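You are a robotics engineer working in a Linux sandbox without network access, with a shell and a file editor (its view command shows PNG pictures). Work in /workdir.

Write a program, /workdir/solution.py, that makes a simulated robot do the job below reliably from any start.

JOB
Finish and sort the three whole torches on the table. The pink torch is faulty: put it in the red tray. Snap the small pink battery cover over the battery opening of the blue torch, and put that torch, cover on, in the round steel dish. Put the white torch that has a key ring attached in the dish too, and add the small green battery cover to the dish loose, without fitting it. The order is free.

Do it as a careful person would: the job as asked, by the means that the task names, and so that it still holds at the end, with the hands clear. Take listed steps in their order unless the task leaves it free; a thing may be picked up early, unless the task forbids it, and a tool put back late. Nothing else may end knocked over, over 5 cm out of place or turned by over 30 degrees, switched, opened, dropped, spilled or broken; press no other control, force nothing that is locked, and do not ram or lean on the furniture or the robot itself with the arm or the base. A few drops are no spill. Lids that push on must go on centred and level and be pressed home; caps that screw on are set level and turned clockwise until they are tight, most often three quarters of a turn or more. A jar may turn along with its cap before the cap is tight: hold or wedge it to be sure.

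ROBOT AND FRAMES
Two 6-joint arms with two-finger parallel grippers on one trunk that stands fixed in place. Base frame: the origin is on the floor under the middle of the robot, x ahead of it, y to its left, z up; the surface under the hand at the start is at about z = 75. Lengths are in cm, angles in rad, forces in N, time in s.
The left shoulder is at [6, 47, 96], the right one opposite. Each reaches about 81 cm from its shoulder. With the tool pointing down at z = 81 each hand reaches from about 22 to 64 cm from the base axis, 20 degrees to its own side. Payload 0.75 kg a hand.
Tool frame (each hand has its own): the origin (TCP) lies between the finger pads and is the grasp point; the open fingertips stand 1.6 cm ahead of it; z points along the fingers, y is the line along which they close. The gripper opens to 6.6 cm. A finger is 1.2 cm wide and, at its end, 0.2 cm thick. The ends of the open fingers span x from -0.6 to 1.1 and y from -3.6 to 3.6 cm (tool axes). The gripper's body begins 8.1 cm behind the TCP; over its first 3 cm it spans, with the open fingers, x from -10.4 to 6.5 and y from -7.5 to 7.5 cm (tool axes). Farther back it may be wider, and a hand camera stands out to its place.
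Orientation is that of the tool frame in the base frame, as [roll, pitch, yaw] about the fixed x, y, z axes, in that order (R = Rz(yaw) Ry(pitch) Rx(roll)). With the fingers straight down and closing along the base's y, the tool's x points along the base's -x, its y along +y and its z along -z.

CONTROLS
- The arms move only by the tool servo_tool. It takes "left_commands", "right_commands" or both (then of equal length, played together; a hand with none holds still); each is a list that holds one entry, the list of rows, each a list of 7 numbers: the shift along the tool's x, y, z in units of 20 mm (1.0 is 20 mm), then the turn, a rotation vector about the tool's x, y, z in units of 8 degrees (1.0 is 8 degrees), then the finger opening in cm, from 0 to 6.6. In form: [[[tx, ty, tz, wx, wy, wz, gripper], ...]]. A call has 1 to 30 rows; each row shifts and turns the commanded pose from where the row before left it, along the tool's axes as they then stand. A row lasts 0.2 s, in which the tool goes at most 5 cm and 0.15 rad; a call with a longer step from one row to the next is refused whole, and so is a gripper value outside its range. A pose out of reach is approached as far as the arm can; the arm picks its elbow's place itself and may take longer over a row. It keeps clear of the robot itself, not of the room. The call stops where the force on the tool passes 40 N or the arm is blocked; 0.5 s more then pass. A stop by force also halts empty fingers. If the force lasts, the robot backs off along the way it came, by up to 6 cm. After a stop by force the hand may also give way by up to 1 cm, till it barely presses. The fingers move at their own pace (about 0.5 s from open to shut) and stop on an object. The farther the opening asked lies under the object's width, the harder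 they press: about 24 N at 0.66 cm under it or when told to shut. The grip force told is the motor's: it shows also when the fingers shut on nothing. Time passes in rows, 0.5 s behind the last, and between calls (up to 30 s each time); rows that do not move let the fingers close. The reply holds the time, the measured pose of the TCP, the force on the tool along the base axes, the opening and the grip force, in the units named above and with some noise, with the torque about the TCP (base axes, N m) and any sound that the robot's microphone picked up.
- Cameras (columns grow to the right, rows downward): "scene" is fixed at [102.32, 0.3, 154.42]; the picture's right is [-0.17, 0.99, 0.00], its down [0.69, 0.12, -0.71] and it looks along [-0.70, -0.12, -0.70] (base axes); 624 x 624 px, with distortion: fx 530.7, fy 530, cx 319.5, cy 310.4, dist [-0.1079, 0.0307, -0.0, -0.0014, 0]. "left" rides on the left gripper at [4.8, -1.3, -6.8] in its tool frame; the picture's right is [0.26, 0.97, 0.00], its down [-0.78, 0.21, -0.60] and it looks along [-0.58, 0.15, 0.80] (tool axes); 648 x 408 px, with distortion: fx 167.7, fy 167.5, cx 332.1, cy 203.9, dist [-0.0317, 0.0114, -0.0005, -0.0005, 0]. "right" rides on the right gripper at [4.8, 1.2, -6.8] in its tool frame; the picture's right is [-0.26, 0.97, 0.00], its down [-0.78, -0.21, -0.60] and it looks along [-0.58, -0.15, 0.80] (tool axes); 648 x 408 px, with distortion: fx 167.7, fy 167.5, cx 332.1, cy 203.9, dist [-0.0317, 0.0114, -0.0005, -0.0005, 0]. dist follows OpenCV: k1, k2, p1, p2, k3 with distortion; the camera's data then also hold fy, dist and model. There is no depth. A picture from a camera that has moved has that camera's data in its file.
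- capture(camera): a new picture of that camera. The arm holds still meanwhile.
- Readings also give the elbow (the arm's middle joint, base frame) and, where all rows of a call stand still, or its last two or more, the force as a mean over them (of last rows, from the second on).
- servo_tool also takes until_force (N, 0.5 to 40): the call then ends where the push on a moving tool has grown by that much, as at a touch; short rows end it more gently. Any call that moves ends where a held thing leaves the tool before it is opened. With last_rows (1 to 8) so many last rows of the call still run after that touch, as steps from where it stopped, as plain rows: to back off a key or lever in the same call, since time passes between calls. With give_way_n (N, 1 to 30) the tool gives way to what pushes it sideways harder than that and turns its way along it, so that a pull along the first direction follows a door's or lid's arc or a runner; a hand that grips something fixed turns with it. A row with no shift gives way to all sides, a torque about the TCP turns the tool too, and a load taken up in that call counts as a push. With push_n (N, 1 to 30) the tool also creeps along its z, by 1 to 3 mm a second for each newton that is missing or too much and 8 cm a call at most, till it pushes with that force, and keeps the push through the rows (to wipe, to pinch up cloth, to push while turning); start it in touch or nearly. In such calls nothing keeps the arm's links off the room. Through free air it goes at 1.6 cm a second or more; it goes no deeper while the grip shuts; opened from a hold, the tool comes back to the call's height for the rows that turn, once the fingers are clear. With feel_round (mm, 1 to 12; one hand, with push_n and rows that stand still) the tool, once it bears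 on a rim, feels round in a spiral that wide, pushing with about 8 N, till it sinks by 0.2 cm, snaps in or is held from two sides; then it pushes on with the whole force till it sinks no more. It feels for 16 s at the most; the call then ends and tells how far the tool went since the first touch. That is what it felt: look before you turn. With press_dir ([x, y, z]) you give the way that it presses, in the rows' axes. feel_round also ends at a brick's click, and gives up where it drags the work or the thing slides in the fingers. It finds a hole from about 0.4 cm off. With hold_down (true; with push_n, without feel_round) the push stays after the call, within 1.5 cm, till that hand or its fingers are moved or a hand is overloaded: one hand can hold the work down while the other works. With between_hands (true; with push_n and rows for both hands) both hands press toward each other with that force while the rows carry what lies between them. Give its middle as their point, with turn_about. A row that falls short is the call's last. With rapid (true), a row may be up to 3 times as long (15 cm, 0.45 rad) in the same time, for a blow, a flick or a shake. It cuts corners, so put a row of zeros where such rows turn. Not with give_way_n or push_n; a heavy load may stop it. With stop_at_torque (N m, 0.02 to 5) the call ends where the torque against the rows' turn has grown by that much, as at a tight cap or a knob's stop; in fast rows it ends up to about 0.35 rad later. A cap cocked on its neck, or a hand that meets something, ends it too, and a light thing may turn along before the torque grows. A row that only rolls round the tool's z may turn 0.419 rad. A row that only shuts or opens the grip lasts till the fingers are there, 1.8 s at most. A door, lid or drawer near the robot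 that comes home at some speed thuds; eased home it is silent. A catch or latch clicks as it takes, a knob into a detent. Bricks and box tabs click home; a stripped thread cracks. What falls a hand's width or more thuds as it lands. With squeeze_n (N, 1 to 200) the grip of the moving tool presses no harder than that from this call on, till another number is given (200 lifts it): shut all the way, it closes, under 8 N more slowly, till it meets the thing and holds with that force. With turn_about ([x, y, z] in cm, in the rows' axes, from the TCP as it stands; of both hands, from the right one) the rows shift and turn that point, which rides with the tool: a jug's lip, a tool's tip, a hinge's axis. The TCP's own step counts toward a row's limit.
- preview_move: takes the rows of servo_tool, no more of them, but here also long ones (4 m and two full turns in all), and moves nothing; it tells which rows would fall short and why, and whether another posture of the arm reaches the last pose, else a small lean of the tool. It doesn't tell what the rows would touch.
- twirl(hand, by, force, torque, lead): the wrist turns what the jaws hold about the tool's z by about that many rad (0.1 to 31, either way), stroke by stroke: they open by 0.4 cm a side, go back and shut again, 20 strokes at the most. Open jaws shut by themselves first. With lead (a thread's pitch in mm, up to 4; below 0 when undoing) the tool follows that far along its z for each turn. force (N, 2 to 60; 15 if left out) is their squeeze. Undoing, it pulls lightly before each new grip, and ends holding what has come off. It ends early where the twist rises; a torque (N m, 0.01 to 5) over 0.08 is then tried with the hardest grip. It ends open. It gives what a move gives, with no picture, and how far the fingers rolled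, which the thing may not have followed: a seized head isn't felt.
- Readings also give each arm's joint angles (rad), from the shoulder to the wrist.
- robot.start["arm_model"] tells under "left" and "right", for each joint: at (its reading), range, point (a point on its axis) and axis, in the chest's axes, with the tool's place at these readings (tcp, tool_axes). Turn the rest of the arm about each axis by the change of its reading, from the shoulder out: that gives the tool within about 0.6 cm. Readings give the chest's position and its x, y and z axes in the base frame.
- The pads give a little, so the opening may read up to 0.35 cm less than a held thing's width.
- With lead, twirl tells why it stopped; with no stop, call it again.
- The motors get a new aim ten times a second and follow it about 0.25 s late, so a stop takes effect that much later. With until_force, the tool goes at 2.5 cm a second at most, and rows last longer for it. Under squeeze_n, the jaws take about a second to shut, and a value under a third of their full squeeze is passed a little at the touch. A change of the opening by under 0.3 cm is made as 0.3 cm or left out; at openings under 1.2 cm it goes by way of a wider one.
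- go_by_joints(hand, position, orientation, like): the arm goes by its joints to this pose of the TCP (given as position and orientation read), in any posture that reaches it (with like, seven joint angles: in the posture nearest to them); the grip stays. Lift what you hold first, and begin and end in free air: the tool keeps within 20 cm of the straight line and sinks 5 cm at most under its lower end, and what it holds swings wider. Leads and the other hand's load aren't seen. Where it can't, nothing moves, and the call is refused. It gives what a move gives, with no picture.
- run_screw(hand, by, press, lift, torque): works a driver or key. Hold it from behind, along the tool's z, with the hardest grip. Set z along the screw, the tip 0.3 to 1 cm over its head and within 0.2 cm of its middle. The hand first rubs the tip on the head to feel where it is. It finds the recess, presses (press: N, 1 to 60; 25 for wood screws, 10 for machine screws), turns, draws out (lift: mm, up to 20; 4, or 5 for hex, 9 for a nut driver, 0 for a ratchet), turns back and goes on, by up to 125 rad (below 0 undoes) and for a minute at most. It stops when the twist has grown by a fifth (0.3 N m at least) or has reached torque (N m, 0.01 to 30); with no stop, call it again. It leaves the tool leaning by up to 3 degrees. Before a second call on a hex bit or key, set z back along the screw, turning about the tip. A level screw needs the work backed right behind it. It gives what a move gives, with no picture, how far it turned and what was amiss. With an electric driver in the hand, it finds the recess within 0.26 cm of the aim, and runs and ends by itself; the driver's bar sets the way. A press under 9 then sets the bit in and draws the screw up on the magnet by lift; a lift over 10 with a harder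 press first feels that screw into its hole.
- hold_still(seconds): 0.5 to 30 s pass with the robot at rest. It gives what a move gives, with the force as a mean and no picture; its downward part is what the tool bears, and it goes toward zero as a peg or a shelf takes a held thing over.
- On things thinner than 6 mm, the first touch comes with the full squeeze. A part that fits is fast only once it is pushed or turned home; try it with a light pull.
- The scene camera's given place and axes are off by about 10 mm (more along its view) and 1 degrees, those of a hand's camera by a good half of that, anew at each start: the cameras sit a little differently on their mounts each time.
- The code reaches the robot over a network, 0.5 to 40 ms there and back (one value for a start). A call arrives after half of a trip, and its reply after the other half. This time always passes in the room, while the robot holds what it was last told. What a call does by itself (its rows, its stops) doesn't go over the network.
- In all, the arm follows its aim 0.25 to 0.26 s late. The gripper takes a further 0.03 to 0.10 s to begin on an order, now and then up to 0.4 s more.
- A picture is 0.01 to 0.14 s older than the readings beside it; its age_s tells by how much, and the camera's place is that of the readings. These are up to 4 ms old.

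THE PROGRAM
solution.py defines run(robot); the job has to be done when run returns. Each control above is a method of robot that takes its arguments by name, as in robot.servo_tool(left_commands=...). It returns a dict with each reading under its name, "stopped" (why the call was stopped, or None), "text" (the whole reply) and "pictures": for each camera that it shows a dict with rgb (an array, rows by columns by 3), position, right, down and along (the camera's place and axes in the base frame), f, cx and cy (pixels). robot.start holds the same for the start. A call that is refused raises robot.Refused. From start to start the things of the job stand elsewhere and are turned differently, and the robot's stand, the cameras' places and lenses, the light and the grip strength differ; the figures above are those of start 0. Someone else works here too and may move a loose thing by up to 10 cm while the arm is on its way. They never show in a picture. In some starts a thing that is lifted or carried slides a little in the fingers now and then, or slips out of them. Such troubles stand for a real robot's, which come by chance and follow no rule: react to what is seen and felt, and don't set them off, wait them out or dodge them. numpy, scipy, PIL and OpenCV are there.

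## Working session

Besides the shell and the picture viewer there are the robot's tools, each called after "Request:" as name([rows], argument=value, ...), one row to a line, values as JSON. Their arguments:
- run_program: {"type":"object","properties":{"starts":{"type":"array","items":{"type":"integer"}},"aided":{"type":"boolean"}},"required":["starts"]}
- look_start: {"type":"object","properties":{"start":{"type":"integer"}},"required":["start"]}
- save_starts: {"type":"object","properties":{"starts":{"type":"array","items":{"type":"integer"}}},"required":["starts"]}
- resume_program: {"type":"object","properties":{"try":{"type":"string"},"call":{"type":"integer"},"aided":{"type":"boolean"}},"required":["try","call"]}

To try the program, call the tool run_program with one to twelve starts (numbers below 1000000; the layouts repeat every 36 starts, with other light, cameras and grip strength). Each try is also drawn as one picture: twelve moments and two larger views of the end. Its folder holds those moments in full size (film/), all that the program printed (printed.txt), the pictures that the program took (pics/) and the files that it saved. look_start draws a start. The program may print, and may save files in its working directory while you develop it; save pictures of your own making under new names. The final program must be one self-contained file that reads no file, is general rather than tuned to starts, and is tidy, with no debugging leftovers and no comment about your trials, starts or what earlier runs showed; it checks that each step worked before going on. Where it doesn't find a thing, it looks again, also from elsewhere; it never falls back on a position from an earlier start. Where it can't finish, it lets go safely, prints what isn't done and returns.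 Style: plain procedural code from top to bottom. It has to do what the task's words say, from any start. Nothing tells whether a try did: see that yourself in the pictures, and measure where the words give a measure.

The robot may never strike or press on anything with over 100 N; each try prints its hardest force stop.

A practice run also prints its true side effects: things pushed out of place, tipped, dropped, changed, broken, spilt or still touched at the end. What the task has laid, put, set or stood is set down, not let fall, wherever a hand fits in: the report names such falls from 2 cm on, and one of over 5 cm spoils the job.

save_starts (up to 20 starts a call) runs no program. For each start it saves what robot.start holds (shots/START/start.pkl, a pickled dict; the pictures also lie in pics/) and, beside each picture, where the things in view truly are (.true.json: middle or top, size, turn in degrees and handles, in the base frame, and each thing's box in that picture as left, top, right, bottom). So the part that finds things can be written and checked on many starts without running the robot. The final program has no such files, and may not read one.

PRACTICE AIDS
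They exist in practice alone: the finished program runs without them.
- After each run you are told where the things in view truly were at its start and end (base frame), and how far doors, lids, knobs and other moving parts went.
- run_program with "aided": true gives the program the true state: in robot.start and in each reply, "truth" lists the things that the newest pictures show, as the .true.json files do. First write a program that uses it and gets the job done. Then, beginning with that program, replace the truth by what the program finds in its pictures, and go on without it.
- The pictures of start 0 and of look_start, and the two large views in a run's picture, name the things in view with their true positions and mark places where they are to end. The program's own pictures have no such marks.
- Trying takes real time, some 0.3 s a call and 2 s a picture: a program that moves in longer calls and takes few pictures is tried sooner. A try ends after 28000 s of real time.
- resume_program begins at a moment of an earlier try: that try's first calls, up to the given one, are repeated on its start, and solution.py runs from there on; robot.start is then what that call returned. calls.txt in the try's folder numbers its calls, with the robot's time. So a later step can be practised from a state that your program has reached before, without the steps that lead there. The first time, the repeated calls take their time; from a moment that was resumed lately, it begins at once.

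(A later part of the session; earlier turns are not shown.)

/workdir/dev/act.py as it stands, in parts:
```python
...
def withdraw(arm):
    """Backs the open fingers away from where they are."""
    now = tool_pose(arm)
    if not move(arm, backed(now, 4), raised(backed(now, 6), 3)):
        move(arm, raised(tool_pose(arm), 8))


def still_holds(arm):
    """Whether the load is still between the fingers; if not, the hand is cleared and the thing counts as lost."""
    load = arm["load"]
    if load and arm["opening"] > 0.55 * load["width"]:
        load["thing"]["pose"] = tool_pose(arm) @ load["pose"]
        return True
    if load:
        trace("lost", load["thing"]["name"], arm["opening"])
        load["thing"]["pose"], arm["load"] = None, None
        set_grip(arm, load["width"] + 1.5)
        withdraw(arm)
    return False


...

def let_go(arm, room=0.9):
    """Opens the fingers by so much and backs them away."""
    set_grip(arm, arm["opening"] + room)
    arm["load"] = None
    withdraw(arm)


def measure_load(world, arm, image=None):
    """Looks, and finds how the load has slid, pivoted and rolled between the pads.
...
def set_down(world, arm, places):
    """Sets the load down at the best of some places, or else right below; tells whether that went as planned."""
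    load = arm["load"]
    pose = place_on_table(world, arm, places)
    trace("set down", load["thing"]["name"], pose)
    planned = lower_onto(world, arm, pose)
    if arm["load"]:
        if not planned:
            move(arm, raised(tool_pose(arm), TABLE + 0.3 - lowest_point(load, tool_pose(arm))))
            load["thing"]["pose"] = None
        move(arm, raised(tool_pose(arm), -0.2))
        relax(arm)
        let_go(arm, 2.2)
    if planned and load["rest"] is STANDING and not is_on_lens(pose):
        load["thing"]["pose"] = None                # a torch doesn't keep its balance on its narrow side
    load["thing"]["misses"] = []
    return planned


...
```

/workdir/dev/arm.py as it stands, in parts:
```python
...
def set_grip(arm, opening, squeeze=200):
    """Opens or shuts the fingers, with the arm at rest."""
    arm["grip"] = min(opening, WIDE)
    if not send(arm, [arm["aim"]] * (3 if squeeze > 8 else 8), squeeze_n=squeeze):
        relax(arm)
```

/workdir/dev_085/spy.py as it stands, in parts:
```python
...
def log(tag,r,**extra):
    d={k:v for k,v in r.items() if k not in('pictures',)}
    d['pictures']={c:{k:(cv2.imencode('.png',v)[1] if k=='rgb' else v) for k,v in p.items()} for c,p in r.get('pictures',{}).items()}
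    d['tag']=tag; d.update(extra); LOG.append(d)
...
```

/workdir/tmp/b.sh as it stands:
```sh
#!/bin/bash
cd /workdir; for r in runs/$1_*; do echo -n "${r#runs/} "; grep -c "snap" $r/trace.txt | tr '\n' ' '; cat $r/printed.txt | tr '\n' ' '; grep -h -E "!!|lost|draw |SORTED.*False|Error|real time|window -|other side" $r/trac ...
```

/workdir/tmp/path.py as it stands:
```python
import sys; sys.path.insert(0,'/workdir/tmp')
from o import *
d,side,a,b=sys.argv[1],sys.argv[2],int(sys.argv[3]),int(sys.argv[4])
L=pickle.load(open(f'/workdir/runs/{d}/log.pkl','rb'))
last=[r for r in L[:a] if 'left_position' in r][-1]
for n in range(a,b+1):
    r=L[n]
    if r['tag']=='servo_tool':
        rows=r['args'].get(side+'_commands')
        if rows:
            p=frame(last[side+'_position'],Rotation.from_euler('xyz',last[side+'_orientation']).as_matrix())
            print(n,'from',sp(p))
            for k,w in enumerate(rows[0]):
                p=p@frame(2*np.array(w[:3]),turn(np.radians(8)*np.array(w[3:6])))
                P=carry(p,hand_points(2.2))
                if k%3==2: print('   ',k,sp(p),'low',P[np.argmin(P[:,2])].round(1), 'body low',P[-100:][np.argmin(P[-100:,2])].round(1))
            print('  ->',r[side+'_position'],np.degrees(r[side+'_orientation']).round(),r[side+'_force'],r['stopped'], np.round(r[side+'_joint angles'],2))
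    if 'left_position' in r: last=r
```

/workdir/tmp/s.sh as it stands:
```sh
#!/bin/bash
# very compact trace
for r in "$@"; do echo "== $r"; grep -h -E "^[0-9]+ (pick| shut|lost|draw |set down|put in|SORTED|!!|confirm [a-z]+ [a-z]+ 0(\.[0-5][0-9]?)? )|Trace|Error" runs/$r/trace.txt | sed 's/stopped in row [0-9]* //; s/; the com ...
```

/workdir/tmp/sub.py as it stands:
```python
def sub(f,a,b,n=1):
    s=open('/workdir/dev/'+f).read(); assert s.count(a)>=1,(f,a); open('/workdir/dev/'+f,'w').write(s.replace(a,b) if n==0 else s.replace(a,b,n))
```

```bash
cd /workdir; tmp/b.sh 087; W=300 tmp/s.sh 087_start2036 087_start2034 087_start2039; grep -n '!!' runs/087_start2036/trace.txt | cut -c1-250; cat runs/087*/printed.txt
```

```text
087_start2021 1 60 SORTED green cover False False|60 draw right 2.9 6.5 |278 |
087_start2023 1 287 |
087_start2030 1 277 |
087_start2031 1 52 draw right 2.0 3.6 |271 |
087_start2032 1 244 |
087_start2033 1 254 |
087_start2034 1 72 !! drop|72 lost green cover 0.0|78 SORTED green cover False False|86  other side |184 !! drop|184 lost pink cover 0.0|207 SORTED blue torch False False|348 |
087_start2035 1 64 SORTED green cover False False|305 |
087_start2036 1 54 draw right 2.3 5.1 |226 !! drop|226 lost pink cover 0.0|228 !! (left hand): the force on the tool passed its limit at 40 N (th|245 |
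087_start2037 1 310 |
087_start2038 1 272 |
087_start2039 1 259 |
== 087_start2036
30 left pink-torch (180,15,0,2.2750000000000004) shut 2.44 PUT => True True
 [54 draw right 2.3 5.1 <[ 23.07 -11.86 76.98] [180. 0. 180.]> [1. 0. 0.]]
72 right green-cover (0,0,0,-0.2) shut 1.19 PUT => True True
98 right white-torch (0,0,21,2.4) shut 2.44 PUT => True True
126 left pink-cover (0,0,0,-0.2)
137 left blue-torch (0,24,0,-1.1) shut 2.16 SET
163 right blue-torch (0,40,0,-1.1) shut 2.15
189 left pink-cover (180,-24,0,-0.2) shut 1.19 [225 !! heard: snap] [226 !! (left hand): the held thing left the tool] [226 lost pink cover 0.0] [228 !! (left hand): the force on the tool passed its limit at 40 N] PUT => True True

== 087_start2034
32 left pink-torch (180,-15,8,2.2750000000000004) shut 2.42 PUT => True True
61 right green-cover (0,0,0,-0.2) shut 1.2 PUT [72 !! (right hand): the held thing left the tool] [72 lost green cover 0.0] => False False
80 right green-cover (0,0,0,-0.2) shut 1.2 PUT => True True
109 right white-torch (0,0,8,2.4) shut 2.47 PUT => True True
140 left pink-cover (0,0,0,-0.2)
152 right blue-torch (0,40,0,-1.1) shut 2.16
173 left pink-cover (180,-24,0,-0.2) shut 1.17 [184 !! (left hand): the held thing left the tool] [184 lost pink cover 0.0] SET => False False
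210 left pink-cover (180,0,0,-0.2)
218 left pink-cover (180,0,0,-0.2) shut 1.17 SET
242 right blue-torch (0,40,0,-1.1) shut 2.16
268 left pink-cover (180,-24,0,-0.2) shut 1.22 [328 !! heard: snap] PUT => True True

== 087_start2039
30 left pink-torch (180,30,0,2.35) shut 2.43 PUT => True True
58 right green-cover (180,0,0,-0.2) shut 1.16 PUT PUT => True True
92 right white-torch (0,15,15,2.475) shut 2.43 PUT => True True
120 left pink-cover (0,0,0,-0.2)
130 left blue-torch (0,24,0,-1.1) shut 2.16 SET
156 right blue-torch (0,40,0,-1.1) shut 2.13
181 left pink-cover (180,-24,0,-0.2) shut 1.19 [241 !! heard: snap] PUT => True True

136:225 !! heard: snap
137:226 !! stopped in row 1 (left hand): the held thing left the tool; the commanded pose is now the measured one
139:228 !! stopped in row 5 (left hand): the force on the tool passed its limit at 40 N (the readings are from after the stop) (hand on the other arm); the commanded pose is now the measured one
```

```bash
cd /workdir && sed -n 122,150p runs/087_start2036/trace.txt | cut -c1-250; python tmp/path.py 087_start2036 left 222 232;  python - <<'EOF'
import pickle,numpy as np
L=pickle.load(open('/workdir/runs/087_start2036/log.pkl','rb'))
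for n in range(205,234):
    r=L[n]
    if 'left_position' in r: print(n,r['tag'],r['left_position'],r['left_opening'],r['left_force'],r['right_position'],r['right_force'], len(r['args'].get('left_commands',[[]])[0]), r['args'].get('left_commands',[[[0]*7]])[0][-1][-1])
    else: print(n,r['tag'],r['args'])
EOF
grep -n -B3 -A12 "SORTED green cover False" runs/087_start2035/trace.txt | cut -c1-200; grep -n -B12 "SORTED green cover False" runs/087_start2021/trace.txt | cut -c1-200
```

```text
181  load [158] 0.89 [-0.15 -0.01 -0.04  0.   -0.1   0.  ]
187  load [125] 0.93 [-0.17 -0.01 -0.01  0.1  -0.5  -0.  ]
189 confirm pink cover 0.94 [132] <[35.17 10.3  75.  ] [-0. -0. 90.]>
189 pick left pink cover (180, -24, 0, -0.2) 1.27
192  near True [104] 0.98 <[35.19 10.31 75.  ] [-0. -0. 90.]>
195  near True [102] 1.0 <[35.18 10.32 75.  ] [-0. -0. 90.]>
195  hollow 0.0
198  at [-0.17  0.1   0.01  0.4   0.1  -0.1 ] [ 2.3 -2.1  1.6]
199  shut 1.19 1.27 [-0.1   0.   -0.06 -0.   -0.4   0.  ]
201  load [145] 0.91 [ 0.09 -0.02 -0.01  0.    0.5  -0.3 ]
201 STATE ahead
204  load [75, 75] 0.91 [ 0.1  -0.02 -0.07 -0.    1.6  -0.4 ]
205  cover 0.6 [ 0.04 -0.06  1.1  -0.3   1.1  -0.2 ] [-0.08 -0.09  1.1  -0.3   1.1  -0.3 ]
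218  cover 0.63 [ 0.18  0.29  0.4   0.   -0.3  -0.1 ] [ 0.26  0.27  0.4   0.   -0.3  -0.2 ]
225 !! heard: snap
226 !! stopped in row 1 (left hand): the held thing left the tool; the commanded pose is now the measured one
226 lost pink cover 0.0
228 !! stopped in row 5 (left hand): the force on the tool passed its limit at 40 N (the readings are from after the stop) (hand on the other arm); the commanded pose is now the measured one
230 put in blue torch <[46.83 -9.33 79.05] [173. -25.  62.]>
232   stands dish 0.66 [-0.05  0.01]
235  down 2.7 [ 0.16  0.    0.08  0.1  -0.4   0.  ] [-7.4 -8.5 -1.8] 2.15
236  down 2.1 [-0.02 -0.05  0.06 -0.1   0.    0.  ] [-2.5 -3.4 -2.7] 2.15
237  down 1.5 [ 0.04 -0.24 -0.03 -0.5  -0.   -0.3 ] [ 4.7  5.  -0.8] 2.15
238  down 1.0 [ 0.22 -0.1  -0.15 -0.5  -0.4   0.1 ] [-9.5 -7.9 -1.5] 2.15
239  down 0.5 [-0.03 -0.22 -0.17 -0.6   0.1  -0.3 ] [ 5.7  6.9 -1.3] 2.15
240  down 0 [ 0.09  0.01  0.09  0.1  -0.3   0.1 ] [-7.2 -7.6 -2.1] 2.15
245   changed dish 38.3
245   sight dish 0.82 <[45.67 -6.65 75.  ] [ 1.  0. 11.]>
245   changed tray 0.0
222 from [32.23 -1.87 80.55] [174. -29. -81.]
  -> [32.34, -1.95, 80.44] [174. -29. -81.] [-5.8, 7.5, 3.7] None [0.97 0.67 0.   1.54 0.58 0.59 2.23]
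223 from [32.34 -1.95 80.44] [174. -29. -81.]
  -> [32.48, -2.02, 80.46] [174. -30. -81.] [0.5, -0.2, 4.3] None [0.97 0.68 0.   1.54 0.59 0.58 2.23]
224 from [32.48 -2.02 80.46] [174. -30. -81.]
  -> [32.5, -2.04, 80.46] [174. -30. -81.] [5.1, -5.7, 3.0] None [0.97 0.68 0.   1.54 0.59 0.58 2.23]
225 from [32.5  -2.04 80.46] [174. -30. -81.]
  -> [32.4, -1.93, 80.32] [174. -29. -81.] [7.9, -11.1, 1.3] None [0.97 0.68 0.   1.54 0.59 0.57 2.23]
226 from [32.4  -1.93 80.32] [174. -29. -81.]
  -> [32.34, -2.01, 80.52] [174. -30. -81.] [1.3, -2.3, 0.5] stopped in row 1 (left hand): the held thing left the tool; the commanded pose is now the measured one [0.97 0.67 0.   1.54 0.59 0.57 2.22]
227 from [32.34 -2.01 80.52] [174. -30. -81.]
    2 [32.34 -2.01 80.52] [174. -30. -81.] low [33.5 -2.2 78.8] body low [34.1 11.3 82.1]
  -> [32.35, -2.02, 80.54] [174. -30. -81.] [3.5, -3.3, 0.8] None [0.97 0.67 0.   1.55 0.59 0.57 2.23]
228 from [32.35 -2.02 80.54] [174. -30. -81.]
    2 [32.45  0.04 84.79] [175. -30. -81.] low [33.7 -0.2 83.1] body low [34.  13.4 86.3]
    5 [32.61  0.72 89.98] [175. -31. -81.] low [33.8  0.5 88.3] body low [34.2 14.1 91.4]
    8 [32.61  0.72 89.98] [175. -31. -81.] low [33.8  0.5 88.3] body low [34.2 14.1 91.4]
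  -> [31.59, -0.38, 82.57] [174. -29. -81.] [-8.8, 13.2, 2.7] stopped in row 5 (left hand): the force on the tool passed its limit at 40 N (the readings are from after the stop) (hand on the other arm); the commanded pose is now the measured one [0.96 0.59 0.   1.61 0.56 0.6  2.26]
229 from [31.59 -0.38 82.57] [174. -29. -81.]
    2 [31.87 -0.6  89.76] [175. -30. -81.] low [33.1 -0.8 88. ] body low [33.6 12.7 91.3]
    5 [31.84 -0.57 91.77] [175. -30. -81.] low [33.  -0.8 90. ] body low [33.5 12.8 93.3]
  -> [31.7, -0.51, 89.74] [174. -29. -81.] [-1.7, 3.3, -4.0] None [0.96 0.47 0.   1.54 0.45 0.77 2.4 ]
230 from [31.7  -0.51 89.74] [174. -29. -81.]
    2 [31.63  1.68 90.83] [177. -28. -87.] low [32.9  1.4 89.1] body low [34.3 14.7 93. ]
    5 [31.36  4.53 91.57] [-180.  -26.  -94.] low [30.1  4.4 89.9] body low [29.3 17.6 94.4]
    8 [31.07  7.38 92.3 ] [-177.  -23. -102.] low [29.8  7.4 90.6] body low [30.3 20.5 95.5]
    11 [30.51 13.07 93.79] [-174.  -18. -116.] low [29.5 13.5 92. ] body low [32.4 25.8 97.8]
    14 [29.94 18.75 95.28] [-173.  -13. -130.] low [29.2 19.5 93.5] body low [ 34.4  30.5 100.3]
    17 [29.35 24.41 96.78] [-174.   -9. -143.] low [28.9 25.4 95. ] body low [ 36.2  34.4 102.7]
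    20 [28.76 30.05 98.3 ] [-176.   -6. -157.] low [28.6 31.3 96.6] body low [ 37.6  37.8 105. ]
    23 [28.15 35.67 99.85] [-179.   -5. -170.] low [28.3 37.  98.2] body low [ 38.5  40.7 107. ]
    26 [ 27.95  37.53 100.37] [-180.   -5. -175.] low [28.2 38.9 98.7] body low [ 38.6  41.6 107.6]
  -> [27.95, 37.13, 100.29] [-178.   -5. -174.] [4.9, -2.0, 3.5] None [ 0.36 -0.33  0.    2.11  0.07  1.43  0.45]
205 capture {'camera': 'right'}
206 servo_tool [32.4, -1.86, 81.37] 1.19 [-0.2, 2.4, 1.9] [31.47, -4.03, 76.58] [-0.4, 0.3, 3.4] 1 0.0
207 servo_tool [32.44, -1.91, 81.41] 1.19 [-1.4, 2.8, 1.7] [31.47, -4.03, 76.58] [0.3, 0.4, 3.5] 1 0.0
208 servo_tool [32.45, -1.94, 81.42] 1.19 [-3.3, 4.0, 3.6] [31.47, -4.03, 76.58] [-0.2, -0.3, 3.3] 1 0.0
209 servo_tool [32.44, -1.87, 81.37] 1.19 [-6.2, 7.9, 2.8] [31.47, -4.03, 76.58] [-0.4, -0.6, 3.4] 1 0.0
210 servo_tool [32.38, -1.87, 81.23] 1.19 [-1.9, 3.8, 5.7] [31.47, -4.03, 76.58] [-1.0, 0.3, 4.4] 1 0.0
211 servo_tool [32.43, -1.86, 81.14] 1.19 [1.6, -0.8, 4.6] [31.47, -4.03, 76.58] [-0.3, -0.2, 3.0] 1 0.0
212 servo_tool [32.43, -1.81, 80.94] 1.19 [2.7, -1.6, 4.5] [31.47, -4.03, 76.58] [0.6, 0.0, 3.3] 1 0.0
213 servo_tool [32.38, -1.85, 80.88] 1.19 [3.8, -3.4, 4.0] [31.47, -4.03, 76.58] [0.3, 0.0, 2.9] 1 0.0
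214 servo_tool [32.37, -1.86, 80.85] 1.19 [4.1, -4.0, 5.3] [31.47, -4.03, 76.58] [-0.6, -0.4, 3.2] 1 0.0
215 servo_tool [32.34, -1.65, 80.68] 1.19 [-3.3, 6.3, 3.2] [31.47, -4.03, 76.58] [-0.9, 0.0, 3.3] 1 0.0
216 servo_tool [32.28, -1.66, 80.66] 1.19 [-5.0, 9.8, 2.8] [31.47, -4.03, 76.58] [-0.3, 0.6, 2.8] 1 0.0
217 servo_tool [32.04, -1.64, 80.6] 1.19 [-11.4, 13.9, 2.0] [31.47, -4.03, 76.58] [0.1, -0.3, 4.0] 1 0.0
218 capture {'camera': 'right'}
219 servo_tool [32.14, -1.8, 80.46] 1.19 [-11.9, 14.4, 3.0] [31.47, -4.03, 76.58] [-0.2, 0.1, 2.5] 1 0.0
220 servo_tool [32.21, -1.86, 80.54] 1.19 [-11.7, 14.2, 2.9] [31.47, -4.03, 76.58] [0.3, -0.1, 2.4] 1 0.0
221 servo_tool [32.23, -1.87, 80.55] 1.19 [-11.1, 14.5, 3.4] [31.47, -4.03, 76.58] [0.2, 0.8, 2.2] 1 0.0
222 servo_tool [32.34, -1.95, 80.44] 1.19 [-5.8, 7.5, 3.7] [31.48, -4.03, 76.58] [0.1, 0.8, 2.3] 1 0.0
223 servo_tool [32.48, -2.02, 80.46] 1.12 [0.5, -0.2, 4.3] [31.48, -4.03, 76.58] [1.1, -0.2, 3.4] 1 0.0
224 servo_tool [32.5, -2.04, 80.46] 1.12 [5.1, -5.7, 3.0] [31.48, -4.03, 76.58] [0.7, -0.3, 2.1] 1 0.0
225 servo_tool [32.4, -1.93, 80.32] 0.9 [7.9, -11.1, 1.3] [31.51, -4.06, 76.58] [0.5, -0.8, 2.9] 1 0.0
226 servo_tool [32.34, -2.01, 80.52] 0.0 [1.3, -2.3, 0.5] [31.52, -4.09, 76.58] [-3.7, -0.8, 0.4] 1 0.0
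227 servo_tool [32.35, -2.02, 80.54] 2.33 [3.5, -3.3, 0.8] [31.55, -4.1, 76.59] [-1.6, -0.6, 0.4] 3 2.7698423257140714
228 servo_tool [31.59, -0.38, 82.57] 2.31 [-8.8, 13.2, 2.7] [31.08, -2.83, 77.92] [1.3, 0.7, 0.0] 10 2.7698423257140714
229 servo_tool [31.7, -0.51, 89.74] 2.81 [-1.7, 3.3, -4.0] [31.02, -2.82, 77.93] [1.8, 1.6, 0.5] 8 2.7698423257140714
230 servo_tool [27.95, 37.13, 100.29] 2.81 [4.9, -2.0, 3.5] [30.95, -2.77, 77.92] [0.7, 0.7, 0.6] 29 2.7698423257140714
231 servo_tool [27.91, 37.14, 100.25] 2.81 [2.9, -2.3, 0.9] [45.58, -9.16, 84.47] [-4.6, -4.2, -1.7] 0 0
232 capture {'camera': 'right'}
233 servo_tool [27.91, 37.14, 100.24] 2.81 [1.3, -1.5, 1.7] [46.13, -8.64, 82.4] [3.2, 2.3, -0.6] 0 0
46-64   changed blue torch 0.0
47-64   changed pink cover 0.0
48-64   sight green cover 0.87 <[ 36.22 -21.06  75.  ] [ 0. -0. 35.]>
49:64 SORTED green cover False False
50-64 reach green cover 0.4 0.4
51-66 confirm green cover 0.72 [291] <[ 36.37 -20.81  75.  ] [-0. -0. 36.]>
52-66 pick right green cover (180, 12, 0, -0.2) 1.27
53-69  near True [259] 0.98 <[ 36.25 -20.84  75.  ] [ 0.  0. 36.]>
54-72  near True [138] 0.57 <[ 36.31 -20.88  75.  ] [ 0.  0. 33.]>
55-72  hollow 0.0
56-74  at [-0.03 -0.12  0.07 -0.3   0.    0.4 ] [1.7 0.4 7.9]
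57-75  shut 1.19 1.27 [ 0.08 -0.   -0.09  0.    0.2  -0.  ]
58-75 put in green cover <[48.29 -0.4  77.48] [ 179.   26. -135.]>
59-78   stands dish 0.53 [ 0.03 -0.08]
60-81  down 2.7 [-0.08  0.21  0.15  0.2   0.2   0.1 ] [-10.4 -11.9  -0.6] 1.19
61-82  down 2.1 [ 0.17 -0.13 -0.26 -0.1  -0.1   0.1 ] [-12.  -12.1  -0.4] 1.19
36-51 SORTED pink torch True True
37-51 reach green cover 0.2 0.2
38-53 confirm green cover 0.89 [271] <[ 25.66 -20.45  75.  ] [ 0.  0. 40.]>
39-53 pick right green cover (180, -12, 0, -0.2) 1.27
40-56  near True [289] 0.28 <[ 25.48 -20.84  75.  ] [ 0.  0. 61.]>
41-60   changed dish 0.0
42-60   changed tray 0.0
43-60   changed pink torch 0.0
44-60   changed white torch 0.0
45-60   changed blue torch 0.0
46-60   changed pink cover 0.0
47-60   sight green cover 0.85 <[ 21.53 -26.1   75.  ] [-0. -0. 31.]>
48:60 SORTED green cover False False
```

```bash
cd /workdir/tmp && cat > ed.py <<'EOF'
from sub import sub
sub('act.py','''def let_go(arm, room=0.9):
    """Opens the fingers by so much and backs them away."""
    set_grip(arm, arm["opening"] + room)
    arm["load"] = None
    withdraw(arm)


''','')
sub('act.py','''def still_holds(arm):''','''def let_go(arm, room=0.9):
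    """Opens the fingers by so much and backs them away."""
    set_grip(arm, arm["opening"] + room)
    arm["load"] = None
    withdraw(arm)


def still_holds(arm):''')
sub('act.py','''        load["thing"]["pose"], arm["load"] = None, None
        set_grip(arm, load["width"] + 1.5)
        withdraw(arm)
''','''        load["thing"]["pose"] = None
        let_go(arm, 1.2)
''')
EOF
python ed.py; cd .. && ./mk.sh && cp -r dev dev_088; sed -n 1,60p runs/087_start2035/trace.txt | sed -n 36,50p | cut -c1-200
```

```text
53 SORTED pink torch True True
53 reach green cover 0.2 0.2
55 confirm green cover 0.71 [300] <[ 30.59 -25.88  75.  ] [-0.  0. 25.]>
57 confirm green cover 0.76 [313] <[ 30.52 -25.8   75.  ] [ 0.  0. 29.]>
57 pick right green cover (180, 0, 0, -0.2) 1.27
60  near True [263] 0.29 <[ 30.54 -25.63  75.  ] [ 0.  0. 44.]>
64   changed dish 0.0
64   changed tray 0.0
64   changed pink torch 0.0
64   changed white torch 0.0
64   changed blue torch 0.0
64   changed pink cover 0.0
64   sight green cover 0.87 <[ 36.22 -21.06  75.  ] [ 0. -0. 35.]>
64 SORTED green cover False False
64 reach green cover 0.4 0.4
```

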